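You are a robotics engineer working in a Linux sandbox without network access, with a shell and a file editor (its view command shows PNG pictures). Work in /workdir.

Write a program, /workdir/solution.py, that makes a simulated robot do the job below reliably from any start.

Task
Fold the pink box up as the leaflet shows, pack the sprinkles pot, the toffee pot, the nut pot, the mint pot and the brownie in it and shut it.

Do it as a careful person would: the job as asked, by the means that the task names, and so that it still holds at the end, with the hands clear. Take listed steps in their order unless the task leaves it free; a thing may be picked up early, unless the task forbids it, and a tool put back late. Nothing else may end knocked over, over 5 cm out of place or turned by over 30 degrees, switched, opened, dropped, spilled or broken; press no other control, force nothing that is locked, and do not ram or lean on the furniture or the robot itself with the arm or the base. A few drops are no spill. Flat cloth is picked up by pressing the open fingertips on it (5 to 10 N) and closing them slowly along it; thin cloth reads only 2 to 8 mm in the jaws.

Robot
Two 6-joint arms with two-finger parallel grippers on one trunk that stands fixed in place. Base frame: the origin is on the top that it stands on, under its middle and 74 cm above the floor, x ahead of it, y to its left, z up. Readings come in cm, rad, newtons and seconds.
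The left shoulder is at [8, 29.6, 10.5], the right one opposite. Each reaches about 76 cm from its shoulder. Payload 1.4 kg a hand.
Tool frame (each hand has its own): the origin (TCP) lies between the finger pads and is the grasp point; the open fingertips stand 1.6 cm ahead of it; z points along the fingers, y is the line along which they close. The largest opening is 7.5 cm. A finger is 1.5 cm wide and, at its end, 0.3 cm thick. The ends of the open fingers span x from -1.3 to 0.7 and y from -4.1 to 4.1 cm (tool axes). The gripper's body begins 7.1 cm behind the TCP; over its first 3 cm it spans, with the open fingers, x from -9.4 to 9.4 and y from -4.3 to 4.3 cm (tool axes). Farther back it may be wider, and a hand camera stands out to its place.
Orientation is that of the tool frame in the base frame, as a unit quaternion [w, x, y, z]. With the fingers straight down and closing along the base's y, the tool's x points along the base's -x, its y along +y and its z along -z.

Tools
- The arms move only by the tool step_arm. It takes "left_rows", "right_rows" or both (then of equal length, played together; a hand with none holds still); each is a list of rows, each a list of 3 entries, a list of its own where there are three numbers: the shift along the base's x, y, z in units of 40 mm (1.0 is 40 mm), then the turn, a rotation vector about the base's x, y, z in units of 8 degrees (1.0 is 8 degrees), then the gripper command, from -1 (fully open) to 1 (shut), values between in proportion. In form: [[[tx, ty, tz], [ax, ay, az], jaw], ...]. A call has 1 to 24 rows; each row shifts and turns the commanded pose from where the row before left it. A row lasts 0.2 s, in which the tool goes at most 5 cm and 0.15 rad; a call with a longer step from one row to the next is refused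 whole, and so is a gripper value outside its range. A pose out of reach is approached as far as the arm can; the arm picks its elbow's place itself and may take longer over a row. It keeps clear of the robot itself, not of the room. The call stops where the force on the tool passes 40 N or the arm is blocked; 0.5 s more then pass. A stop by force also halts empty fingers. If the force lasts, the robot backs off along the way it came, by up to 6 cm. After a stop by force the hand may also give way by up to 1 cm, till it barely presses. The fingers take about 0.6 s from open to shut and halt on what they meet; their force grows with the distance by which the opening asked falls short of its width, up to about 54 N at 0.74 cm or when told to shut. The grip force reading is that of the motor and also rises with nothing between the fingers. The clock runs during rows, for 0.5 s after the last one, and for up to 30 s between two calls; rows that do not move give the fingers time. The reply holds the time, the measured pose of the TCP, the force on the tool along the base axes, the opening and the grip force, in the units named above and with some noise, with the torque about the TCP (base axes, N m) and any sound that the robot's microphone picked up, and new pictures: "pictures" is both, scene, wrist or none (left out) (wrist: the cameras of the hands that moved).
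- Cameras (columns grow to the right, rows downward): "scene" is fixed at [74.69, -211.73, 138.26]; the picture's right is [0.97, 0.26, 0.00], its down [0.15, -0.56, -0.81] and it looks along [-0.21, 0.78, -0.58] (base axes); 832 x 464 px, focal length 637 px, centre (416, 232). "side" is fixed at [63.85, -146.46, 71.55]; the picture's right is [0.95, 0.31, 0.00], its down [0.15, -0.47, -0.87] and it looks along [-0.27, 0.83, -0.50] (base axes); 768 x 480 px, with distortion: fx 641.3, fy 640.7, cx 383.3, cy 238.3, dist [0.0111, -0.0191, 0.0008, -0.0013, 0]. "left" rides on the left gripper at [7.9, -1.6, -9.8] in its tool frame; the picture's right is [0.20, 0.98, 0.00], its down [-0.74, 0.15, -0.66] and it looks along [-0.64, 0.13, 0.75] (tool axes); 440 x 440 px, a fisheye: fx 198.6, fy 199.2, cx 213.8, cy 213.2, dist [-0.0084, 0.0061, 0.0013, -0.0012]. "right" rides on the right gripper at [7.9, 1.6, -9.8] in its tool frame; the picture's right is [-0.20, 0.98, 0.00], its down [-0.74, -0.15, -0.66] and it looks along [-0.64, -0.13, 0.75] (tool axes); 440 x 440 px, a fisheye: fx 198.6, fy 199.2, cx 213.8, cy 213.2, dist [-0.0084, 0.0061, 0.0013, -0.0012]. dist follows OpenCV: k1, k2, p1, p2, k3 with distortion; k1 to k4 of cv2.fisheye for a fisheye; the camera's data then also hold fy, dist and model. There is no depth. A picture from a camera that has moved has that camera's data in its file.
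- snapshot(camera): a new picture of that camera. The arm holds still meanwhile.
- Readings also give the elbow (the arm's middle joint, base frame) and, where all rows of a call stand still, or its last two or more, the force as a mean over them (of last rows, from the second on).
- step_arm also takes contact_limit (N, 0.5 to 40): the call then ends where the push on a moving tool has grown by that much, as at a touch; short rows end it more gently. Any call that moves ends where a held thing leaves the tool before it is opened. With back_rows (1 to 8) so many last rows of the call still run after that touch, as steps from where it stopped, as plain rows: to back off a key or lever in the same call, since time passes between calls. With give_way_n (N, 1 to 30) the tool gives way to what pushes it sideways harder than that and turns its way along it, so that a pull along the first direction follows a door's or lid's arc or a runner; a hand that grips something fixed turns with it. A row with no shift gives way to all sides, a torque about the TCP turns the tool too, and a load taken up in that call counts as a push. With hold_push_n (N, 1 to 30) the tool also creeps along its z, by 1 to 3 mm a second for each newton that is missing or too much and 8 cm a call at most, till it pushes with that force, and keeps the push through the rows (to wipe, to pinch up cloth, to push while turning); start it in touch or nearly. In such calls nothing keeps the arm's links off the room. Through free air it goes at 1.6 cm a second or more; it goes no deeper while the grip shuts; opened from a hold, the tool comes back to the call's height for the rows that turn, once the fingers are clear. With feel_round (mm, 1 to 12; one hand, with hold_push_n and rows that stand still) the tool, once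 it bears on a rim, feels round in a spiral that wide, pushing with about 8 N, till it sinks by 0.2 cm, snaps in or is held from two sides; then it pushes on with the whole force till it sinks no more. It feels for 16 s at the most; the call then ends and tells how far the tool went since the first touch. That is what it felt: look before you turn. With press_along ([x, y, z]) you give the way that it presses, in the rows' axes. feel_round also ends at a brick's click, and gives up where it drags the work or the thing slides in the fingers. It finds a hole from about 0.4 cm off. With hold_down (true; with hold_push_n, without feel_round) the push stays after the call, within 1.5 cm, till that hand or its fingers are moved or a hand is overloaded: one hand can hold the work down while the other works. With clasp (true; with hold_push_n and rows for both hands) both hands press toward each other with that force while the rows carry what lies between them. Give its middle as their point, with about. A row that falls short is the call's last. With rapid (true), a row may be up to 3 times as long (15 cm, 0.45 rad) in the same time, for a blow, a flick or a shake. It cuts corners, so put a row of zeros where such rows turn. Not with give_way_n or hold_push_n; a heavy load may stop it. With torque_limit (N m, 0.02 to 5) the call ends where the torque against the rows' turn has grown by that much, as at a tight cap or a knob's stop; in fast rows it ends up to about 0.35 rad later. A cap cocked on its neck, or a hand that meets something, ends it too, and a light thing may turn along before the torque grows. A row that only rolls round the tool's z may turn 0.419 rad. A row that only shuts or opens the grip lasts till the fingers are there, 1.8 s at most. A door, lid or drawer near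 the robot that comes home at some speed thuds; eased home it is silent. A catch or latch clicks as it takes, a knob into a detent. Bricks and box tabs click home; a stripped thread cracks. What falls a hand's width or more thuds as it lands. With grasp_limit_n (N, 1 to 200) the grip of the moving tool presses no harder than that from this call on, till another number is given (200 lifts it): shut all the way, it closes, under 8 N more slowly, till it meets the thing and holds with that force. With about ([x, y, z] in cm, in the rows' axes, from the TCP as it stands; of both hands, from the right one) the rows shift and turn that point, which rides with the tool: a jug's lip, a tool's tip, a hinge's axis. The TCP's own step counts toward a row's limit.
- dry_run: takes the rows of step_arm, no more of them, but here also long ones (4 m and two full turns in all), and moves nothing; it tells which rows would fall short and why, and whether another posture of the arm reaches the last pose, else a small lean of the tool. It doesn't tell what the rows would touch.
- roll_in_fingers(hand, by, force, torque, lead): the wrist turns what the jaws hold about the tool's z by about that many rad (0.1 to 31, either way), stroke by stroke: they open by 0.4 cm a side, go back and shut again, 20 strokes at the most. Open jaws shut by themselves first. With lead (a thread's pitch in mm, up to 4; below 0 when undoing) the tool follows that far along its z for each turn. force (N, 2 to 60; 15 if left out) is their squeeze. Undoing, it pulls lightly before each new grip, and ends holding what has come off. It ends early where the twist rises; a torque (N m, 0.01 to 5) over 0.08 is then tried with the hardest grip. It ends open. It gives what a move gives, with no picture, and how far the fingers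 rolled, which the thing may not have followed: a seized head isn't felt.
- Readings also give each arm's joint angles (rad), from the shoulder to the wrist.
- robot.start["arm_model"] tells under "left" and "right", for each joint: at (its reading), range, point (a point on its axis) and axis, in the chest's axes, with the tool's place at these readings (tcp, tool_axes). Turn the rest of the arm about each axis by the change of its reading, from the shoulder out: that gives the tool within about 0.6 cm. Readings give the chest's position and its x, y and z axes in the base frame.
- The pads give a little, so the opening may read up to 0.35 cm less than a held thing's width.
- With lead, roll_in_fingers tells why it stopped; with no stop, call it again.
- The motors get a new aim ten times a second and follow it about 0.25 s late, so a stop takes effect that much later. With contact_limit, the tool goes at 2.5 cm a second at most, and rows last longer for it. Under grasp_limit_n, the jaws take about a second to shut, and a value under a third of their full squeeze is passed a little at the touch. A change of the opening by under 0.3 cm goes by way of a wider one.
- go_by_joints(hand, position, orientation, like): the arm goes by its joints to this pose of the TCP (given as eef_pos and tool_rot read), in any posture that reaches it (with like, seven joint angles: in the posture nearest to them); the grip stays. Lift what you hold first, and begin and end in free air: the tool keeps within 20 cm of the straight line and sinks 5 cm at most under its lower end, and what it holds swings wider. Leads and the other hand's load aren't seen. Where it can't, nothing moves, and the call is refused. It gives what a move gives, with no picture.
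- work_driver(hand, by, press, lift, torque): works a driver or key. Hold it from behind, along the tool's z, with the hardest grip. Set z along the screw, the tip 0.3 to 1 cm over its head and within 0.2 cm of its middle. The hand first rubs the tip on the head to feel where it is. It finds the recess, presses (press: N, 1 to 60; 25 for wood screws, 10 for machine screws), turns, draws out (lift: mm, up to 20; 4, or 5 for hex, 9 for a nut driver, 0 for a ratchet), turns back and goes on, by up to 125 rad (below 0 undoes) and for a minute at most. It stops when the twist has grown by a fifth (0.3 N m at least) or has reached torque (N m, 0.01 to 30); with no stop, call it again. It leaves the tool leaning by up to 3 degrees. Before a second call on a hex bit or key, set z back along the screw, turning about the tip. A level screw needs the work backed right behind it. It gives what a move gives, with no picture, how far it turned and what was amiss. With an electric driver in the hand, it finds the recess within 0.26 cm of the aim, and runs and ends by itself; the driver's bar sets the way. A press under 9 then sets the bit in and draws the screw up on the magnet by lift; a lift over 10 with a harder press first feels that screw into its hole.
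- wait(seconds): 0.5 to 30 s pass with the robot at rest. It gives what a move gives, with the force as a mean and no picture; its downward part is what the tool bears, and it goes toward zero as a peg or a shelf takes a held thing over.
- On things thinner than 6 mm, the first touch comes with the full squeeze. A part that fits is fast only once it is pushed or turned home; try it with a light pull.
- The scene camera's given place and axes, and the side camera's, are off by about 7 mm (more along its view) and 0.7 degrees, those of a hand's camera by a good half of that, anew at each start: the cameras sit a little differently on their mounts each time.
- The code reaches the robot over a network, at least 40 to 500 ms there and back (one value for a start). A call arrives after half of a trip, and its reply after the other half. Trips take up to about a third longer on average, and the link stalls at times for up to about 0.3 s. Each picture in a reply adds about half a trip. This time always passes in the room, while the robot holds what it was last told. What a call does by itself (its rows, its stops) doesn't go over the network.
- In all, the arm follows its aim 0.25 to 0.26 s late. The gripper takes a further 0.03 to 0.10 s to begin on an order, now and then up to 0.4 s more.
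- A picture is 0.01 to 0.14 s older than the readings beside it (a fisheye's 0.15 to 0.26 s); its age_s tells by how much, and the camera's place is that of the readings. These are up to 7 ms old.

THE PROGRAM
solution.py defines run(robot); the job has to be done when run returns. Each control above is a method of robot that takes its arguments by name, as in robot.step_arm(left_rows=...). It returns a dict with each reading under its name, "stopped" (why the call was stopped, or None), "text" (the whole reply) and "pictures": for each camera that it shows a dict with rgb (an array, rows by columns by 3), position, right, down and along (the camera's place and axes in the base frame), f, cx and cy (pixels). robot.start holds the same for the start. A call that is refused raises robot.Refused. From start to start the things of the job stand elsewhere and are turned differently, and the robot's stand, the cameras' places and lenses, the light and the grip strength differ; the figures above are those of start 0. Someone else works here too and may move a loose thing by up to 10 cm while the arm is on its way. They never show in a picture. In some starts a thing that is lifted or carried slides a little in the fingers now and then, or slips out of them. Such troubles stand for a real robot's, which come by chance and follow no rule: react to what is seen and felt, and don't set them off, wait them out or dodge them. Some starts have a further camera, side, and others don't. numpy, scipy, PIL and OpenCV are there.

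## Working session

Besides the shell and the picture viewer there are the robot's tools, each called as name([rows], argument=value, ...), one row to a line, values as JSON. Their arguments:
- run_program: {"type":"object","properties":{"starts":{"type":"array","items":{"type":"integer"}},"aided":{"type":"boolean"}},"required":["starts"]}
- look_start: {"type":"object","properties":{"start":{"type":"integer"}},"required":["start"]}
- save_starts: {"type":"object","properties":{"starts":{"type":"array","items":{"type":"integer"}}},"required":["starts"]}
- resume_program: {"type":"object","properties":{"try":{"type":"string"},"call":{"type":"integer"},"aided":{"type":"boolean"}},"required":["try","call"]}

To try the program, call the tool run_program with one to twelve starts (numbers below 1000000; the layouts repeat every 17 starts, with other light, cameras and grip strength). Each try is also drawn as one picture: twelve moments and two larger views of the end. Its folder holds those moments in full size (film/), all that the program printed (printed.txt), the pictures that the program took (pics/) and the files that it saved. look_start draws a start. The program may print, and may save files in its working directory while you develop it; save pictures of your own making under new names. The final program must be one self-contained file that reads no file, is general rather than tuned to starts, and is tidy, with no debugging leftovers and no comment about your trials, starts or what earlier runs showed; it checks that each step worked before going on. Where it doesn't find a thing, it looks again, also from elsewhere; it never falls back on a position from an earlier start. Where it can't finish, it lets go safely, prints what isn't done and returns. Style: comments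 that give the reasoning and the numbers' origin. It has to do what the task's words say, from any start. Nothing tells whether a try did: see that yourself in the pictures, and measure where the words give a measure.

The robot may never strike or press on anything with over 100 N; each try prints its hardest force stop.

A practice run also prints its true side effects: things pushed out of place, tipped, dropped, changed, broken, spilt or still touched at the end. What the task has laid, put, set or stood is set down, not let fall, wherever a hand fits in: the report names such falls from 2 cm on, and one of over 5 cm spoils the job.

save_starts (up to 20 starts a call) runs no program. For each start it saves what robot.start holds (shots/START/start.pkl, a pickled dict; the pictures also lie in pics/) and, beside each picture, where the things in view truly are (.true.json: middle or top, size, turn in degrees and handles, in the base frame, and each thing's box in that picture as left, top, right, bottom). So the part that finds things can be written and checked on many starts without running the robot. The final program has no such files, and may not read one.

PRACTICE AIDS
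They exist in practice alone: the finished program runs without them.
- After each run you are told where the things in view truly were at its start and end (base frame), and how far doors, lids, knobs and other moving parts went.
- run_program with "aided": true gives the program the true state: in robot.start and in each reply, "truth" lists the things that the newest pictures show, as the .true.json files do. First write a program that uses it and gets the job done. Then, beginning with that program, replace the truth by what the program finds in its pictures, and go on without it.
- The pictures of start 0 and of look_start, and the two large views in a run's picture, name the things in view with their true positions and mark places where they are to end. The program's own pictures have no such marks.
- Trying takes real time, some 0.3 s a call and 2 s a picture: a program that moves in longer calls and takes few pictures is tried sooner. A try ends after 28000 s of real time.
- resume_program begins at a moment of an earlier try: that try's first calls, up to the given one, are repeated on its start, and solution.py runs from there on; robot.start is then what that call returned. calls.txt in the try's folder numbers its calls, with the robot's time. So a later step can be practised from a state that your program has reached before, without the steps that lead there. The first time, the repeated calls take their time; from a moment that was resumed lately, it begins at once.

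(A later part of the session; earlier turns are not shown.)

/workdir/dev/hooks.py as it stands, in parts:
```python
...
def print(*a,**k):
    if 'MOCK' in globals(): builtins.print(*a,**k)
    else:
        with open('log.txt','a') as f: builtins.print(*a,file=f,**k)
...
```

run_program(starts=[81,83,85,87,89,91], aided=true)

```text
start 81: the program ran to its end; ended at 243 s after 110 calls; force stops 0; side effects: none; picture: runs/080_start81/film.png
truly, at the start (base frame, cm): pink box middle [26.5, -34.3, 0.2], turned 55.0 degrees; sprinkles pot middle [38.9, -18.6, 1.4], turned 65.0 degrees; pink box inside top [26.4, -34.2, 0.3], turned 55.0 degrees; toffee pot middle [12.1, -3.4, 1.4], turned -96.0 degrees; nut pot middle [50.3, -65.3, 1.4], turned -105.0 degrees; mint pot middle [65.8, -45.8, 1.4], turned 54.0 degrees; brownie middle [52.0, -52.4, 1.2], turned 161.0 degrees; pink box left side middle [20.2, -43.6, 0.2], turned to 0.0 degrees (shut 90.0, open 0.0); pink box left front ear middle [29.8, -50.2, 0.2], turned to -0.0 degrees (shut 90.0, open 0.0); black shaft seal middle [28.3, 15.6, 0.7], turned -43.0 degrees; pink box left back ear middle [10.6, -36.9, 0.2], turned to 0.0 degrees (shut 90.0, open 0.0); pink box front wall middle [36.2, -41.0, 0.2], turned to -0.0 degrees (shut 90.0, open 0.0); pink box wall top middle [38.6, -42.6, 0.2], turned to -0.0 degrees (shut 90.0, open 0.0); pink box back wall middle [16.9, -27.7, 0.2], turned to -0.0 degrees (shut 90.0, open 0.0); pink box inner wall middle [40.9, -44.3, 0.2], turned to 0.0 degrees (shut 90.0, open 0.0); pink box left lid wing middle [1.6, -29.5, 0.2], turned to 0.0 degrees (shut 90.0, open 0.0)
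truly, at the end (base frame, cm): pink box middle [26.5, -34.3, 0.2], turned 55.0 degrees; sprinkles pot middle [38.9, -18.6, 1.4], turned 65.0 degrees; pink box inside top [26.4, -34.2, 0.3], turned 55.0 degrees; toffee pot middle [12.1, -3.4, 1.4], turned -96.0 degrees; nut pot middle [42.1, -56.6, 1.4], turned 105.0 degrees; mint pot middle [65.8, -45.8, 1.4], turned 54.0 degrees; brownie middle [52.0, -52.4, 1.2], turned 161.0 degrees; pink box right front ear middle [42.6, -31.8, 0.2], turned to -0.0 degrees (shut 90.0, open 0.0); pink box front wall middle [36.2, -41.0, 0.2], turned to -0.0 degrees (shut 90.0, open 0.0); pink box wall top middle [38.6, -42.6, 0.2], turned to -0.0 degrees (shut 90.0, open 0.0); pink box right side middle [32.9, -25.1, 0.2], turned to 0.0 degrees (shut 90.0, open 0.0); pink box inner wall middle [40.9, -44.3, 0.2], turned to 0.0 degrees (shut 90.0, open 0.0); black shaft seal middle [28.3, 15.6, 0.7], turned -43.0 degrees; pink box left front ear middle [29.8, -50.2, 0.2], turned to -0.0 degrees (shut 90.0, open 0.0); pink box right back ear middle [23.3, -18.5, 0.2], turned to 0.0 degrees (shut 90.0, open 0.0); box leaflet middle [49.5, -4.7, 13.3], turned -48.0 degrees
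truly, parts that move: pink box left side turns from 90 (shut) to 0 (open) degrees: 0 at the start, 0 to 0 on the way, 0 at the end; pink box left front ear turns from 90 (shut) to 0 (open) degrees: -0 at the start, -0 to -0 on the way, -0 at the end; pink box left back ear turns from 90 (shut) to 0 (open) degrees: 0 at the start, 0 to 0 on the way, 0 at the end; pink box front wall turns from 90 (shut) to 0 (open) degrees: -0 at the start, -0 to -0 on the way, -0 at the end; pink box wall top turns from 90 (shut) to 0 (open) degrees: -0 at the start, -0 to -0 on the way, -0 at the end; pink box back wall turns from 90 (shut) to 0 (open) degrees: -0 at the start, -0 to -0 on the way, -0 at the end; pink box inner wall turns from 90 (shut) to 0 (open) degrees: 0 at the start, 0 to 0 on the way, 0 at the end; pink box left lid wing turns from 90 (shut) to 0 (open) degrees: 0 at the start, 0 to 0 on the way, 0 at the end

start 83: the program ran to its end; ended at 232 s after 110 calls; force stops 0; side effects: none; picture: runs/080_start83/film.png
truly, at the start (base frame, cm): pink box middle [23.6, -38.8, 0.2], turned 48.0 degrees; sprinkles pot middle [43.4, -57.0, 1.4], turned 38.0 degrees; pink box inside top [23.4, -38.7, 0.3], turned 48.0 degrees; toffee pot middle [32.6, -14.6, 1.4], turned -69.0 degrees; nut pot middle [43.8, -28.7, 1.4], turned 160.0 degrees; mint pot middle [46.9, -41.3, 1.4], turned 83.0 degrees; brownie middle [54.2, -31.9, 1.2], turned 62.0 degrees; pink box left side middle [16.0, -47.1, 0.2], turned to 0.0 degrees (shut 90.0, open 0.0); pink box left front ear middle [24.7, -55.0, 0.2], turned to -0.0 degrees (shut 90.0, open 0.0); black shaft seal middle [24.7, 19.1, 0.7], turned -43.0 degrees; pink box left back ear middle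 [7.4, -39.3, 0.2], turned to 0.0 degrees (shut 90.0, open 0.0); pink box front wall middle [32.3, -46.7, 0.2], turned to -0.0 degrees (shut 90.0, open 0.0); pink box wall top middle [34.4, -48.6, 0.2], turned to -0.0 degrees (shut 90.0, open 0.0); pink box inner wall middle [36.5, -50.6, 0.2], turned to 0.0 degrees (shut 90.0, open 0.0); pink box back wall middle [14.9, -30.9, 0.2], turned to -0.0 degrees (shut 90.0, open 0.0); pink box right side middle [31.1, -30.5, 0.2], turned to 0.0 degrees (shut 90.0, open 0.0)
truly, at the end (base frame, cm): pink box middle [23.8, -39.0, 0.2], turned 48.0 degrees; sprinkles pot middle [43.6, -58.7, 1.4], turned 57.0 degrees; pink box inside top [23.7, -38.9, 0.3], turned 48.0 degrees; toffee pot middle [32.6, -14.6, 1.4], turned -69.0 degrees; nut pot middle [43.8, -28.7, 1.4], turned 160.0 degrees; mint pot middle [46.9, -41.3, 1.4], turned 83.0 degrees; brownie middle [54.2, -31.9, 1.2], turned 62.0 degrees; pink box right front ear middle [40.0, -38.6, 0.2], turned to 0.0 degrees (shut 90.0, open 0.0); pink box right side middle [31.3, -30.7, 0.2], turned to 0.0 degrees (shut 90.0, open 0.0); black shaft seal middle [24.7, 19.1, 0.7], turned -43.0 degrees; pink box front wall middle [32.5, -46.8, 0.2], turned to 0.0 degrees (shut 90.0, open 0.0); pink box wall top middle [34.7, -48.8, 0.2], turned to -0.0 degrees (shut 90.0, open 0.0); pink box inner wall middle [36.8, -50.7, 0.2], turned to 0.0 degrees (shut 90.0, open 0.0); pink box right back ear middle [22.7, -22.8, 0.2], turned to 0.0 degrees (shut 90.0, open 0.0); churn crank middle [65.8, -22.0, 2.2], turned -122.0 degrees; box leaflet middle [44.1, -1.8, 13.3], turned -45.0 degrees
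truly, parts that move: pink box left side turns from 90 (shut) to 0 (open) degrees: 0 at the start, 0 to 0 on the way, -0 at the end; pink box left front ear turns from 90 (shut) to 0 (open) degrees: -0 at the start, -0 to -0 on the way, -0 at the end; pink box left back ear turns from 90 (shut) to 0 (open) degrees: 0 at the start, 0 to 0 on the way, 0 at the end; pink box front wall turns from 90 (shut) to 0 (open) degrees: -0 at the start, -0.1 to -0 on the way, 0 at the end; pink box wall top turns from 90 (shut) to 0 (open) degrees: -0 at the start, -0.1 to -0 on the way, -0 at the end; pink box inner wall turns from 90 (shut) to 0 (open) degrees: 0 at the start, 0 to 0.1 on the way, 0 at the end; pink box back wall turns from 90 (shut) to 0 (open) degrees: -0 at the start, -0 to -0 on the way, 0 at the end; pink box right side turns from 90 (shut) to 0 (open) degrees: 0 at the start, 0 to 0 on the way, 0 at the end

start 85: the program ran to its end; ended at 201 s after 110 calls; force stops 0; side effects: none; picture: runs/080_start85/film.png
truly, at the start (base frame, cm): pink box middle [26.3, -39.1, 0.2], turned 55.0 degrees; sprinkles pot middle [42.8, -24.3, 1.4], turned -168.0 degrees; pink box inside top [26.2, -39.0, 0.3], turned 55.0 degrees; toffee pot middle [24.5, -3.5, 1.4], turned -76.0 degrees; nut pot middle [48.5, -54.1, 1.4], turned 12.0 degrees; mint pot middle [44.2, -69.0, 1.4], turned -23.0 degrees; brownie middle [56.0, -42.5, 1.2], turned -126.0 degrees; pink box left side middle [19.8, -48.2, 0.2], turned to 0.0 degrees (shut 90.0, open 0.0); pink box left back ear middle [10.3, -41.5, 0.2], turned to 0.0 degrees (shut 90.0, open 0.0); pink box left front ear middle [29.4, -55.0, 0.2], turned to -0.0 degrees (shut 90.0, open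 0.0); black shaft seal middle [28.3, 15.6, 0.7], turned -43.0 degrees; pink box back wall middle [16.7, -32.3, 0.2], turned to -0.0 degrees (shut 90.0, open 0.0); pink box front wall middle [35.9, -45.8, 0.2], turned to -0.0 degrees (shut 90.0, open 0.0); pink box wall top middle [38.2, -47.5, 0.2], turned to -0.0 degrees (shut 90.0, open 0.0); pink box left lid wing middle [1.4, -33.9, 0.2], turned to 0.0 degrees (shut 90.0, open 0.0); pink box inner wall middle [40.6, -49.2, 0.2], turned to -0.0 degrees (shut 90.0, open 0.0)
truly, at the end (base frame, cm): pink box middle [26.3, -39.1, 0.2], turned 55.0 degrees; sprinkles pot middle [42.8, -24.3, 1.4], turned -168.0 degrees; pink box inside top [26.2, -39.0, 0.3], turned 55.0 degrees; toffee pot middle [24.5, -3.5, 1.4], turned -76.0 degrees; nut pot middle [48.3, -52.7, 1.4], turned -126.0 degrees; mint pot middle [44.3, -69.2, 1.4], turned -23.0 degrees; brownie middle [56.0, -42.5, 1.2], turned -126.0 degrees; pink box right front ear middle [42.4, -36.7, 0.2], turned to -0.0 degrees (shut 90.0, open 0.0); pink box right side middle [32.8, -29.9, 0.2], turned to 0.0 degrees (shut 90.0, open 0.0); black shaft seal middle [28.3, 15.6, 0.7], turned -43.0 degrees; pink box front wall middle [35.9, -45.8, 0.2], turned to -0.0 degrees (shut 90.0, open 0.0); pink box wall top middle [38.2, -47.5, 0.2], turned to -0.0 degrees (shut 90.0, open 0.0); pink box inner wall middle [40.6, -49.2, 0.2], turned to -0.0 degrees (shut 90.0, open 0.0); pink box right back ear middle [23.2, -23.2, 0.2], turned to 0.0 degrees (shut 90.0, open 0.0); churn crank middle [69.3, -25.5, 2.2], turned -122.0 degrees; pink box back wall middle [16.7, -32.3, 0.2], turned to -0.0 degrees (shut 90.0, open 0.0)
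truly, parts that move: pink box left side turns from 90 (shut) to 0 (open) degrees: 0 at the start, 0 to 0 on the way, 0 at the end; pink box left back ear turns from 90 (shut) to 0 (open) degrees: 0 at the start, 0 to 0 on the way, 0 at the end; pink box left front ear turns from 90 (shut) to 0 (open) degrees: -0 at the start, -0 to -0 on the way, -0 at the end; pink box back wall turns from 90 (shut) to 0 (open) degrees: -0 at the start, -0 to -0 on the way, -0 at the end; pink box front wall turns from 90 (shut) to 0 (open) degrees: -0 at the start, -0 to -0 on the way, -0 at the end; pink box wall top turns from 90 (shut) to 0 (open) degrees: -0 at the start, -0 to -0 on the way, -0 at the end; pink box left lid wing turns from 90 (shut) to 0 (open) degrees: 0 at the start, 0 to 0 on the way, 0 at the end; pink box inner wall turns from 90 (shut) to 0 (open) degrees: -0 at the start, -0 to -0 on the way, -0 at the end

start 87: the program ran to its end; ended at 187 s after 106 calls; force stops 0; side effects: none; picture: runs/080_start87/film.png
truly, at the start (base frame, cm): pink box middle [30.5, -24.3, 0.2], turned 56.0 degrees; sprinkles pot middle [34.8, -53.0, 1.4], turned -60.0 degrees; pink box inside top [30.4, -24.2, 0.3], turned 56.0 degrees; toffee pot middle [22.9, 6.5, 1.4], turned 92.0 degrees; nut pot middle [63.5, -57.9, 1.4], turned -28.0 degrees; mint pot middle [49.3, -52.5, 1.4], turned 53.0 degrees; brownie middle [54.3, -47.4, 1.2], turned 122.0 degrees; black shaft seal middle [28.3, 15.6, 0.7], turned -43.0 degrees; pink box left side middle [24.2, -33.5, 0.2], turned to 0.0 degrees (shut 90.0, open 0.0); pink box left front ear middle [33.9, -40.2, 0.2], turned to -0.0 degrees (shut 90.0, open 0.0); pink box left back ear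 middle [14.6, -26.9, 0.2], turned to 0.0 degrees (shut 90.0, open 0.0); pink box front wall middle [40.2, -30.9, 0.2], turned to -0.0 degrees (shut 90.0, open 0.0); pink box right lid wing middle [17.1, -2.7, 0.2], turned to 0.0 degrees (shut 90.0, open 0.0); pink box wall top middle [42.6, -32.6, 0.2], turned to -0.0 degrees (shut 90.0, open 0.0); pink box inner wall middle [44.9, -34.2, 0.2], turned to 0.0 degrees (shut 90.0, open 0.0); pink box left lid wing middle [5.6, -19.5, 0.2], turned to 0.0 degrees (shut 90.0, open 0.0)
truly, at the end (base frame, cm): pink box middle [30.5, -24.3, 0.2], turned 56.0 degrees; sprinkles pot middle [34.8, -53.0, 1.4], turned -60.0 degrees; pink box inside top [30.4, -24.2, 0.3], turned 56.0 degrees; toffee pot middle [22.9, 6.5, 1.4], turned 92.0 degrees; nut pot middle [63.5, -57.9, 1.4], turned -28.0 degrees; mint pot middle [47.0, -48.3, 1.4], turned -105.0 degrees; brownie middle [54.3, -47.4, 1.2], turned 122.0 degrees; pink box wall top middle [42.6, -32.6, 0.2], turned to -0.0 degrees (shut 90.0, open 0.0); pink box front wall middle [40.2, -30.9, 0.2], turned to -0.0 degrees (shut 90.0, open 0.0); pink box inner wall middle [44.9, -34.2, 0.2], turned to 0.0 degrees (shut 90.0, open 0.0); pink box right front ear middle [46.6, -21.7, 0.2], turned to -0.0 degrees (shut 90.0, open 0.0); pink box left front ear middle [33.9, -40.2, 0.2], turned to -0.0 degrees (shut 90.0, open 0.0); black shaft seal middle [28.3, 15.6, 0.7], turned -43.0 degrees; pink box right side middle [36.9, -15.0, 0.2], turned to 0.0 degrees (shut 90.0, open 0.0); pink box left side middle [24.2, -33.5, 0.2], turned to 0.0 degrees (shut 90.0, open 0.0); box leaflet middle [48.9, -8.4, 13.3], turned -38.0 degrees
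truly, parts that move: pink box left side turns from 90 (shut) to 0 (open) degrees: 0 at the start, 0 to 0 on the way, 0 at the end; pink box left front ear turns from 90 (shut) to 0 (open) degrees: -0 at the start, -0 to -0 on the way, -0 at the end; pink box left back ear turns from 90 (shut) to 0 (open) degrees: 0 at the start, 0 to 0 on the way, 0 at the end; pink box front wall turns from 90 (shut) to 0 (open) degrees: -0 at the start, -0 to -0 on the way, -0 at the end; pink box right lid wing turns from 90 (shut) to 0 (open) degrees: 0 at the start, 0 to 0 on the way, 0 at the end; pink box wall top turns from 90 (shut) to 0 (open) degrees: -0 at the start, -0 to -0 on the way, -0 at the end; pink box inner wall turns from 90 (shut) to 0 (open) degrees: 0 at the start, 0 to 0 on the way, 0 at the end; pink box left lid wing turns from 90 (shut) to 0 (open) degrees: 0 at the start, 0 to 0 on the way, 0 at the end

start 89: the program ran to its end; ended at 226 s after 114 calls; force stops 0; side effects: none; picture: runs/080_start89/film.png
truly, at the start (base frame, cm): pink box middle [21.2, -21.1, 0.2], turned 47.0 degrees; sprinkles pot middle [50.4, -45.2, 1.4], turned 98.0 degrees; pink box inside top [21.1, -21.0, 0.3], turned 47.0 degrees; toffee pot middle [18.2, 1.6, 1.4], turned 178.0 degrees; nut pot middle [37.9, -56.3, 1.4], turned -170.0 degrees; mint pot middle [43.0, -49.7, 1.4], turned -138.0 degrees; brownie middle [51.9, -26.7, 1.2], turned 58.0 degrees; pink box left front ear middle [22.2, -37.3, 0.2], turned to -0.0 degrees (shut 90.0, open 0.0); pink box left side middle [13.6, -29.4, 0.2], turned to 0.0 degrees (shut 90.0, open 0.0); pink box inner wall middle [34.0, -33.0, 0.2], turned to 0.0 degrees (shut 90.0, open 0.0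); pink box wall top middle [31.9, -31.0, 0.2], turned to -0.0 degrees (shut 90.0, open 0.0); pink box front wall middle [29.8, -29.1, 0.2], turned to -0.0 degrees (shut 90.0, open 0.0); black shaft seal middle [21.2, 22.6, 0.7], turned -43.0 degrees; box leaflet middle [39.6, 4.1, 13.3], turned -37.0 degrees; pink box left back ear middle [5.0, -21.5, 0.2], turned to 0.0 degrees (shut 90.0, open 0.0); pink box right front ear middle [37.4, -20.9, 0.2], turned to -0.0 degrees (shut 90.0, open 0.0)
truly, at the end (base frame, cm): pink box middle [21.2, -21.1, 0.2], turned 47.0 degrees; sprinkles pot middle [50.4, -45.2, 1.4], turned 98.0 degrees; pink box inside top [21.1, -21.0, 0.3], turned 47.0 degrees; toffee pot middle [18.2, 1.6, 1.4], turned 178.0 degrees; nut pot middle [37.9, -56.3, 1.4], turned -170.0 degrees; mint pot middle [41.7, -52.3, 2.1], turned 0.0 degrees; brownie middle [51.9, -26.7, 1.2], turned 58.0 degrees; pink box inner wall middle [34.0, -33.0, 0.2], turned to 0.0 degrees (shut 90.0, open 0.0); pink box wall top middle [31.9, -31.0, 0.2], turned to -0.0 degrees (shut 90.0, open 0.0); pink box right front ear middle [37.4, -20.9, 0.2], turned to -0.0 degrees (shut 90.0, open 0.0); pink box front wall middle [29.8, -29.1, 0.2], turned to -0.0 degrees (shut 90.0, open 0.0); churn crank middle [62.2, -18.4, 2.2], turned -122.0 degrees; pink box left front ear middle [22.2, -37.3, 0.2], turned to -0.0 degrees (shut 90.0, open 0.0); pink box right side middle [28.8, -12.9, 0.2], turned to 0.0 degrees (shut 90.0, open 0.0); black shaft seal middle [21.2, 22.6, 0.7], turned -43.0 degrees; box leaflet middle [39.6, 4.1, 13.3], turned -37.0 degrees
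truly, parts that move: pink box left front ear turns from 90 (shut) to 0 (open) degrees: -0 at the start, -0 to -0 on the way, -0 at the end; pink box left side turns from 90 (shut) to 0 (open) degrees: 0 at the start, 0 to 0 on the way, 0 at the end; pink box inner wall turns from 90 (shut) to 0 (open) degrees: 0 at the start, 0 to 0 on the way, 0 at the end; pink box wall top turns from 90 (shut) to 0 (open) degrees: -0 at the start, -0 to -0 on the way, -0 at the end; pink box front wall turns from 90 (shut) to 0 (open) degrees: -0 at the start, -0 to -0 on the way, -0 at the end; pink box left back ear turns from 90 (shut) to 0 (open) degrees: 0 at the start, 0 to 0 on the way, 0 at the end; pink box right front ear turns from 90 (shut) to 0 (open) degrees: -0 at the start, -0 to -0 on the way, -0 at the end; pink box right side turns from 90 (shut) to 0 (open) degrees: 0 at the start, 0 to 0 on the way, 0 at the end

start 91: the program ran to its end; ended at 167 s after 92 calls; force stops 0; side effects: none; picture: runs/080_start91/film.png
truly, at the start (base frame, cm): pink box middle [26.8, -35.0, 0.2], turned 29.0 degrees; sprinkles pot middle [69.1, -41.8, 1.4], turned 131.0 degrees; pink box inside top [26.7, -34.9, 0.3], turned 29.0 degrees; toffee pot middle [23.9, 0.9, 1.4], turned 123.0 degrees; nut pot middle [61.3, -36.6, 1.4], turned -108.0 degrees; mint pot middle [58.0, -59.2, 1.4], turned 119.0 degrees; brownie middle [47.4, -53.4, 1.2], turned 48.0 degrees; pink box left front ear middle [22.8, -50.7, 0.2], turned to -0.0 degrees (shut 90.0, open 0.0); pink box left side middle [17.0, -40.5, 0.2], turned to 0.0 degrees (shut 90.0, open 0.0); black shaft seal middle [28.3, 15.6, 0.7], turned -43.0 degrees; pink box front wall middle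 [32.5, -45.2, 0.2], turned to -0.0 degrees (shut 90.0, open 0.0); pink box wall top middle [34.0, -47.7, 0.2], turned to -0.0 degrees (shut 90.0, open 0.0); pink box inner wall middle [35.4, -50.2, 0.2], turned to 0.0 degrees (shut 90.0, open 0.0); pink box left back ear middle [11.3, -30.3, 0.2], turned to 0.0 degrees (shut 90.0, open 0.0); pink box back wall middle [21.0, -24.8, 0.2], turned to -0.0 degrees (shut 90.0, open 0.0); pink box right front ear middle [42.3, -39.8, 0.2], turned to -0.0 degrees (shut 90.0, open 0.0)
truly, at the end (base frame, cm): pink box middle [26.8, -35.0, 0.2], turned 29.0 degrees; sprinkles pot middle [69.1, -41.8, 1.4], turned 131.0 degrees; pink box inside top [26.7, -34.9, 0.3], turned 29.0 degrees; toffee pot middle [23.9, 0.9, 1.4], turned 123.0 degrees; nut pot middle [61.3, -36.6, 1.4], turned -108.0 degrees; mint pot middle [58.5, -63.6, 1.4], turned -81.0 degrees; brownie middle [47.4, -53.4, 1.2], turned 48.0 degrees; pink box right side middle [36.6, -29.5, 0.2], turned to 0.0 degrees (shut 90.0, open 0.0); pink box right front ear middle [42.3, -39.8, 0.2], turned to -0.0 degrees (shut 90.0, open 0.0); black shaft seal middle [28.3, 15.6, 0.7], turned -43.0 degrees; pink box right back ear middle [30.8, -19.3, 0.2], turned to 0.0 degrees (shut 90.0, open 0.0); pink box front wall middle [32.5, -45.2, 0.2], turned to -0.0 degrees (shut 90.0, open 0.0); pink box wall top middle [34.0, -47.7, 0.2], turned to -0.0 degrees (shut 90.0, open 0.0); pink box inner wall middle [35.4, -50.2, 0.2], turned to 0.0 degrees (shut 90.0, open 0.0); pink box back wall middle [21.0, -24.8, 0.2], turned to -0.0 degrees (shut 90.0, open 0.0); box leaflet middle [53.5, -5.1, 13.3], turned -45.0 degrees
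truly, parts that move: pink box left front ear turns from 90 (shut) to 0 (open) degrees: -0 at the start, -0 to -0 on the way, -0 at the end; pink box left side turns from 90 (shut) to 0 (open) degrees: 0 at the start, 0 to 0 on the way, 0 at the end; pink box front wall turns from 90 (shut) to 0 (open) degrees: -0 at the start, -0 to -0 on the way, -0 at the end; pink box wall top turns from 90 (shut) to 0 (open) degrees: -0 at the start, -0 to -0 on the way, -0 at the end; pink box inner wall turns from 90 (shut) to 0 (open) degrees: 0 at the start, 0 to 0 on the way, 0 at the end; pink box left back ear turns from 90 (shut) to 0 (open) degrees: 0 at the start, 0 to 0 on the way, 0 at the end; pink box back wall turns from 90 (shut) to 0 (open) degrees: -0 at the start, -0 to -0 on the way, -0 at the end; pink box right front ear turns from 90 (shut) to 0 (open) degrees: -0 at the start, -0 to -0 on the way, -0 at the end
```

```bash
cd /workdir; for s in 81 83 85 87 89 91; do echo == $s; grep -E 'real lay|   turn|FAILED|cands|TRUE' runs/080_start$s/log.txt | python3 -c "
import sys,re
for l in sys.stdin:
    l=l.strip()
    if l.startswith('TRUE'): print('\n  T',[t for t in eval(l[5:]) if t[5]>5],end=' ')
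    elif l.startswith('cands'): print('C',re.findall(r'\|(0\.\d+)',l))
    elif l.startswith('turn'): print('turn',*[round(float(x),1) for x in l.split()[1:5]],end=' ')
    else: print(re.sub(' +',' ',l.replace('real lay pot','').replace(',0|','|'))[:70],end=' ')
"; done
```

```text
== 81
(81.3,-10.8|0.57) (81.1,-10.8|0.56) (81.1,-10.8|0.58) turn 137.0 44.0 0.8 0.8 
  T [('nut ', 69.6, -10.1, 2.1, 145.0, 77)] C ['0.51', '0.00', '0.11', '0.00', '0.00', '0.50']
(69.0,-10.2|0.49)[-0.59 -0.79 0.18] (69.1,-10.3|0.51)[-0.59 -0.79 0.18] (68.9,-10.3|0.46)[-0.59 -0.79 0.18] turn 49.8 44.0 0.8 0.8 
  T [('nut ', 69.8, -10.3, 1.4, 105.0, 180)] C ['0.60', '0.00', '0.11', '0.00', '0.00', '0.00']
(69.7,-10.6|0.60) (69.7,-10.0|0.59)[-0.98 -0.12 0.18] (69.7,-10.3|0.57) 
  T [('nut ', 69.8, -10.3, 1.4, 105.0, 180)] C ['0.60', '0.00', '0.11', '0.00', '0.00', '0.48']
(69.7,-10.6|0.60) (69.7,-10.0|0.60)[-0.98 0. 0.18] (69.7,-10.4|0.58) 
  T [('nut ', 69.8, -10.3, 1.4, 105.0, 180)] C ['0.60', '0.00', '0.10', '0.00', '0.00', '0.49']
== 83
(71.0,-9.0|0.74) (71.1,-9.1|0.76) (71.1,-9.1|0.78) turn 137.0 44.0 0.8 0.8 
  T [('spri', 72.0, -10.4, 2.0, -164.0, 77)] C ['0.61', '0.15', '0.02', '0.00', '0.00', '0.11']
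(72.7,-9.9|0.61) (72.0,-10.0|0.65)[0.59 0.79 0.18] (71.9,-9.9|0.67)[0.67 0.72 0.18] turn 51.4 44.0 0.8 0.8 
  T [('spri', 72.3, -10.7, 1.4, 57.0, 180)] C ['0.60', '0.16', '0.01', '0.00', '0.00', '0.18']
(72.4,-9.8|0.60) (72.2,-9.8|0.64) 
  T [('spri', 72.3, -10.7, 1.4, 57.0, 180)] C ['0.60', '0.15', '0.02', '0.00', '0.00', '0.12']
(72.1,-9.7|0.60) (72.3,-9.7|0.64) 
  T [('spri', 72.3, -10.7, 1.4, 57.0, 180)] C ['0.60', '0.14', '0.03', '0.00', '0.00', '0.16']
== 85
(71.8,-4.2|0.76) (71.7,-4.1|0.77) (71.7,-4.1|0.75) turn 137.0 44.0 0.8 0.8 
  T [('nut ', 72.0, -3.5, 2.1, -41.0, 77)] C ['0.55', '0.00', '0.00', '0.00', '0.00', '0.00']
(71.2,-3.5|0.54)[-0.67 -0.72 0.18] (71.2,-3.5|0.55)[-0.67 -0.72 0.18] (71.3,-3.4|0.50)[-0.67 -0.72 0.18] turn 66.1 44.0 0.8 0.8 
  T [('nut ', 71.4, -3.1, 1.4, -126.0, 180)] C ['0.59', '0.00', '0.00', '0.00', '0.00', '0.00']
(71.1,-3.4|0.59) (70.8,-3.1|0.59) 
  T [('nut ', 71.4, -3.1, 1.4, -126.0, 180)] C ['0.59', '0.00', '0.00', '0.00', '0.00', '0.00']
(71.2,-3.3|0.59) (71.0,-3.3|0.59) 
  T [('nut ', 71.4, -3.1, 1.4, -126.0, 180)] C ['0.59', '0.00', '0.00', '0.00', '0.00', '0.00']
== 87
(71.2,-2.8|0.80) (71.2,-2.8|0.78) (71.2,-2.8|0.68) turn 137.0 44.0 0.8 0.8 
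  T [('mint', 67.4, -1.4, 2.1, 29.0, 77)] C ['0.53', '0.00', '0.00', '0.00', '0.00', '0.05']
(66.6,-1.8|0.53)[-0.49 -0.85 0.18] (66.5,-1.9|0.54)[-0.49 -0.85 0.18] (66.5,-1.9|0.53)[-0.49 -0.85 0.18] turn 50.4 44.0 0.8 0.8 
  T [('mint', 67.4, -0.9, 1.4, -105.0, 180)] C ['0.61', '0.00', '0.00', '0.00', '0.00', '0.05']
(66.5,-1.7|0.62) (66.4,-1.6|0.62) 
  T [('mint', 67.4, -0.9, 1.4, -105.0, 180)] C ['0.62', '0.00', '0.00', '0.00', '0.00', '0.00']
(66.5,-1.6|0.62) (66.4,-1.5|0.63) 
  T [('mint', 67.4, -0.9, 1.4, -105.0, 180)] C ['0.61', '0.00', '0.00', '0.04', '0.00', '0.00']
== 89
(64.9,-5.6|0.84) (64.9,-5.6|0.74) (64.7,-5.7|0.67) turn 137.0 44.0 0.8 0.6 
  T [('mint', 65.8, -5.1, 2.1, 27.0, 77)] C ['0.49', '0.47', '0.00', '0.00', '0.03', '0.44']
(65.4,-6.2|0.49)[-0.05 0.98 0.18] (65.4,-6.2|0.50)[-0.05 0.98 0.18] (65.3,-6.1|0.56)[-0.05 0.98 0.18] turn 78.2 44.0 0.8 0.8 
  T [('mint', 66.5, -7.5, 2.1, 0.0, 77)] C ['0.53', '0.46', '0.00', '0.00', '0.03', '0.43']
(65.8,-8.5|0.54)[0.59 0.79 0.18] (65.7,-8.6|0.49)[0.59 0.79 0.18] (65.5,-8.2|0.42) 
  T [('mint', 66.5, -7.5, 2.1, 0.0, 77)] C ['0.54', '0.46', '0.00', '0.02', '0.03', '0.43']
(65.8,-8.5|0.54)[0.59 0.79 0.18] (65.7,-8.6|0.50)[0.59 0.79 0.18] (65.5,-8.2|0.42) 
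  T [('mint', 66.5, -7.5, 2.1, 0.0, 77)] C ['0.53', '0.45', '0.00', '0.02', '0.44', '0.02']
== 91
(82.0,-1.3|0.43) (82.2,-1.3|0.47) (82.2,-1.3|0.43) turn 137.0 44.0 0.8 0.8 
  T [] C ['0.44', '0.00', '0.29', '0.00', '0.00', '0.00']
(85.2,-4.0|0.31) (85.7,-4.1|0.43) 
  T [] C ['0.51', '0.00', '0.31', '0.00', '0.39', '0.00']
(85.5,-4.2|0.41) (85.9,-3.9|0.46) 
  T [] C ['0.52', '0.00', '0.00', '0.00', '0.34', '0.40']
(86.0,-4.2|0.49) (85.7,-4.1|0.52) 
  T [] C ['0.51', '0.00', '0.00', '0.40', '0.00', '0.31']
```

```bash
cd /workdir && ls && wc -l src/*.py dev/hooks.py dev/common.py dev/full.py && cat b.sh && cat dev/full.py dev/common.py dev/hooks.py
```

```text
b.sh
c.sh
dev
log.pkl
m.png
m10.txt
m13.txt
m39.txt
p.sh
pics
q.sh
r.sh
runs
s.sh
shots
solution.py
src
src_0500
src_0640
src_0810
src_1250
start0
survey.pkl
t.sh
tmp.png
   152 src/00_head.py
   329 src/10_vision.py
   330 src/20_hand.py
    49 src/25_find.py
    18 src/26_start.py
   121 src/27_things.py
    68 src/28_fallen.py
   395 src/30_fold.py
   193 src/35_pick.py
   142 src/40_lid.py
   140 src/50_job.py
   105 dev/hooks.py
    15 dev/common.py
     2 dev/full.py
  2059 total
cat src/[0-8]*.py dev/hooks.py dev/common.py $1 > solution.py
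python3 - $1 <<'P'
import re,sys
open('solution.py','a').write('\nSTATES='+repr({p:open('runs/'+p,'rb').read().hex() for p in re.findall(r"LOAD\(robot,'([^']+)'",open(sys.argv[1]).read())})+'\n')
P
def job(robot):
    h=find_blank(Counted(robot)); whole_job(h); PEEK(h,'scene')
def down(h,pitch=0,lean=0,roll=0):
    """fingers down, camera toward the lid; pitch: tips away from the lid; lean: tips toward box +x"""
    return rot(h.dir(0,-1,0),lean)@rot(h.dir(-1,0,0),pitch)@frame(-Z,h.dir(Y))@rot(Z,roll)
def calibrate(h):
    views=[]
    for x,y,z,pi,le,ro in [(0,0,12,5,0,0),(0,-12,8,20,0,0),(6,0,6,10,25,0),(0,-8,7,5,0,70),(-8,-2,5,25,-25,0),(0,-8,6,10,0,-60),(0,4,5,-10,0,0),(0,-4,18,30,0,0)]:
        h.go(h.at(x,y,z),down(h,pi,le,ro),rest=0)
        v=h.view(); views.append(v)
        if len(views)==1: h.learn_mount(views)
        h.study([v],(0,0))
    h.learn_mount(views)
def run(robot):
    try: job(robot)
    except (Stopped,GiveUp) as e:
        import traceback; builtins.print('ABORT',repr(e)[:200]); print('ABORT',repr(e)[:200],[f'{f.name}:{f.lineno}' for f in traceback.extract_tb(e.__traceback__)][1:])

# ======== development hooks
import pickle, sys, os, time
np.set_printoptions(precision=2,suppress=True,linewidth=200)
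import builtins
def print(*a,**k):
    if 'MOCK' in globals(): builtins.print(*a,**k)
    else:
        with open('log.txt','a') as f: builtins.print(*a,file=f,**k)
class Counted:
    def __init__(s,robot,n=0): s.robot=robot; s.n=n; s.start=robot.start; s.Refused=robot.Refused; s.truth={}; s.note(robot.start)
    def note(s,r):
        s.fresh=[t['name'] for t in r.get('truth') or []]
        for t in r.get('truth') or []: s.truth[t['name']]=t
    def __getattr__(s,k):
        f=getattr(s.robot,k)
        def g(**kw):
            s.n+=1; r=f(**kw); s.note(r); return r
        return g
def where():
    f=sys._getframe(2)
    while f.f_code.co_name in ('move','go','trim','fit','look','travel','settle','glance','draw_in','track','withdraw','press','descend'): f=f.f_back
    return f'{f.f_code.co_name}:{f.f_lineno}'
SWEEP=[]
def CHECK(h,steps):
    if 'MOCK' in globals() and not where().startswith(('move_thing','grip','overhead')):
        for p,R,g in steps: SWEEP.append((where(),(np.vstack([FINGERS[::3]+np.sign(FINGERS[::3]*Y)*(g or 0)/2,UNDERSIDE,SKIN[SKIN[:,2]<-9]])@R.T+p)@h.M))
    if steps:
        c=min((h.off_other(p,R),k) for k,(p,R,g) in enumerate(steps))
        if c[0]<3: print('   !! other arm',round(c[0],1),'row',c[1],'of',len(steps),h.name,where())
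    m=[margin(p,R) for p,R,g in steps]
    if m and min(m)<0.02: i=int(np.argmin(m)); print('   !! margin',round(min(m),2),'row',i,'of',len(m),where(),joints(*steps[i][:2])[0],np.round(m[max(0,i-4):i+4],2),steps[i][0])
    worst=(99,)
    for k,(p,R,g) in enumerate(steps):
        H=np.vstack([HULL,[(4+a,b,-16.6) for a in(-4,4) for b in (-4,4)],[(x,y,-8) for x in (-9.4,-6,-3) for y in (-4.3,0,4.3)]]); H[H[:,2]>0,1]*=((g or h.opening)/2+.3)/4.3
        d=h.off_leaflet(H@R.T+p); P=(H@R.T+p)@h.M; i=d.argmin(); worst=min(worst,(round(d[i],1),k,str(H[i]),round(P[i]@table(1,0)),round(P[i]@table(0,1)),round(P[i,2])))
    if worst[0]<1.5: print('   !! leaflet',*worst,'of',len(steps),h.name,where())
    if THINGS and steps and not where().startswith(('move_thing','grip')):
        def near(p,R,g):
            H=np.vstack([FINGERS[::6]+np.sign(FINGERS[::6]*Y)*(g or 0)/2,[(x,y,z) for x in np.linspace(-9.4,2,7) for y in (-4.3,0,4.3) for z in (-7.1,-10)],[(x,1.6,-9.5) for x in (5,7,10)],[(4+a,b,z) for a in(-4,0,4) for b in (-4,0,4) for z in (-12,-16.6,-20)]])@R.T+p
            return min(off_thing(H@h.M,t).min() for t in THINGS)
        c=min(near(*q) for q in steps)
        if c<1.2: print('   !! thing',round(c,1),h.name,where())
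    def low(p,R,g):
        H=HULL.copy(); k=H[:,2]>0; H[k,1]*=(g/2+.3)/4.3; return p[2]+(H@R[2]).min()
    if steps and min(low(*q) for q in steps)<-2.8: print('   !! low',round(min(low(*q) for q in steps),2),where())
LOG=[]
def SHOW(h):
    LOG.append((h.cmd,h.read_p,h.read_R,h.force,h.M[1,1]*h.M@np.array(h.reply[h.name+'_torque']),h.reply['stopped']))
    if type(h.robot.robot).__name__!='Mock': pickle.dump(LOG,open('moves.pkl','wb'))
    r=h.reply; p,R=h.pose(); a,A=h.aim(); c,B=h.box()
    extra=[l[:150] for l in r['text'].split('\n') if l and not l.startswith(('left_','right_','chest','clock','stop','picture')) and 'allow a turn' not in l]
    print(f"#{h.robot.n}{h.name[0]} {where():15s} t={r['clock']:.0f} box{B.T@(p-c)} err{B.T@(p-a)} r{np.degrees(B.T@log(R@A.T)).round(1)} F{(B.T@h.force).round(0)} o={h.opening}/{h.gap:.2f} g={r[h.name+'_grip_force']} {(r['stopped'] or '')[:110]}",extra or '')
SHORT={'left side':'sideL','right side':'sideR','left front ear':'earFL','right front ear':'earFR','left back ear':'earBL','right back ear':'earBR','front wall':'front','wall top':'top','inner wall':'inner','back wall':'back','lid':'lid','lid flap':'flap','left lid wing':'wingL','right lid wing':'wingR'}
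def TRUTH(h):
    if not hasattr(h.robot,'fresh'): return ''
    out=[]
    for n in h.robot.fresh:
        t=h.robot.truth[n]
        if 'moves' in t and abs(t['now'])>1.4: out.append(f"{SHORT.get(n[9:],n)}={t['now']:.0f}")
        elif n=='pink box': out.append(f"BOX{t['centre']} {t['yaw']:.0f} tilt{t['tilt']}".replace(', ',','))
    return ' '.join(sorted(out))
def draw_fit(view,f,k=2):
    im=cv2.resize(view.rgb[...,::-1],None,fx=k,fy=k,interpolation=cv2.INTER_CUBIC).copy()
    if f:
        e=edge_points(view,f['R'],f['p'],f['angles']); hit=set(f['e']['k'][f['hit']])
        for uv,i in zip(e['uv'],e['k']):
            cv2.circle(im,tuple(np.round((uv+.5)*k*16-8).astype(int)),14,(0,255,0) if i in hit else (0,0,255),-1,cv2.LINE_AA,4)
    return im
def FIT(h,views,fits,free):
    sd=dict(zip(CREASES,np.degrees(np.sqrt(np.diag(h.P)[FOLDS])))); A=h.angles
    print(f"#{h.robot.n}    fit {h.name[0]}",' '.join(f"{f['hit'][f['plain']].sum()}/{f['plain'].sum()}+{f['hit'][~f['plain']].sum()}/{(~f['plain']).sum()}" if f else 'none' for f in fits),f"A={agreement(fits):.1f} box{h.x[BOX][:2].round(1)} {math.degrees(h.x[17]):.1f}",' '.join(f"{n}={A[n]:.0f}~{sd[n]:.1f}" for n in free),'| T:',TRUTH(h))
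    if type(h.robot.robot).__name__!='Mock': cv2.imwrite(f'fit{h.robot.n:03d}.jpg',np.hstack([draw_fit(v,f,1.4) for v,f in zip(views,fits)]))
THINGS=[]
def SAVE(tag,*hands,things=None):
    if things is not None: THINGS[:]=things
    d=[{k:v for k,v in h.__dict__.items() if k not in('robot','reply','other')} for h in hands]; robot=hands[0].robot
    more={'things':[(t.kind,t.p,t.turn,t.score) for t in THINGS]}
    if type(robot.robot).__name__!='Mock': pickle.dump((robot.n,d,more),open(f'state_{tag}.pkl','wb'))
    print(f'=== saved {tag} at call {robot.n}')
def LOAD(robot,path):
    n,d,more=pickle.loads(bytes.fromhex(STATES[path])); robot=Counted(robot,n)
    if isinstance(d,dict): d=[d]
    THINGS[:]=[Thing(*t) for t in more.get('things',[])]
    hands=[Hand(robot,d[0]['name']),Hand(robot,'left' if d[0]['name']=='right' else 'right')]
    for h,e in zip(hands,d):
        if 'angles' in e:
            h.x[:18]=e.pop('x'); h.P[:18,:18]=e.pop('P'); h.expect(0.1,**e.pop('angles'))
        h.__dict__.update(e)
    hands[0].other,hands[1].other=hands[1],hands[0]
    return hands
def BEGIN(robot):
    robot=Counted(robot); t=robot.truth['pink box']; h=Hand(robot,'right' if t['centre'][1]<0 else 'left')
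    m=h.M[1,1]; h.x[BOX]=t['centre'][0],m*t['centre'][1],math.radians(t['yaw'] if m>0 else 180-t['yaw']); return h
def PEEK(h,cam='side'):
    if cam not in h.robot.start['pictures']: cam='scene'
    r=h.robot.snapshot(camera=cam); print(f'#{h.robot.n}    peek',TRUTH(h))
def TIPS(h,w):
    p,R=h.pose(); c,B=h.box()
    def tips(p,R,g): return np.array([B.T@(p+REACH*R[:,2]+k*g/2*R[:,1]-c) for k in(-1,1)])
    T=tips(p,R,h.opening); print('      tips',*T.round(1),'off',*(T-tips(*w)).round(1))
def TRY(h,f,*a,**k):
    try: return f(h,*a,**k)
    except Stopped as e:
        print('FAILED',f.__name__,a,str(e)[:100]); PEEK(h); h.go(None,None,5,grasp_limit_n=200,may_stop=True); h.withdraw(3,5,may_stop=True)
```

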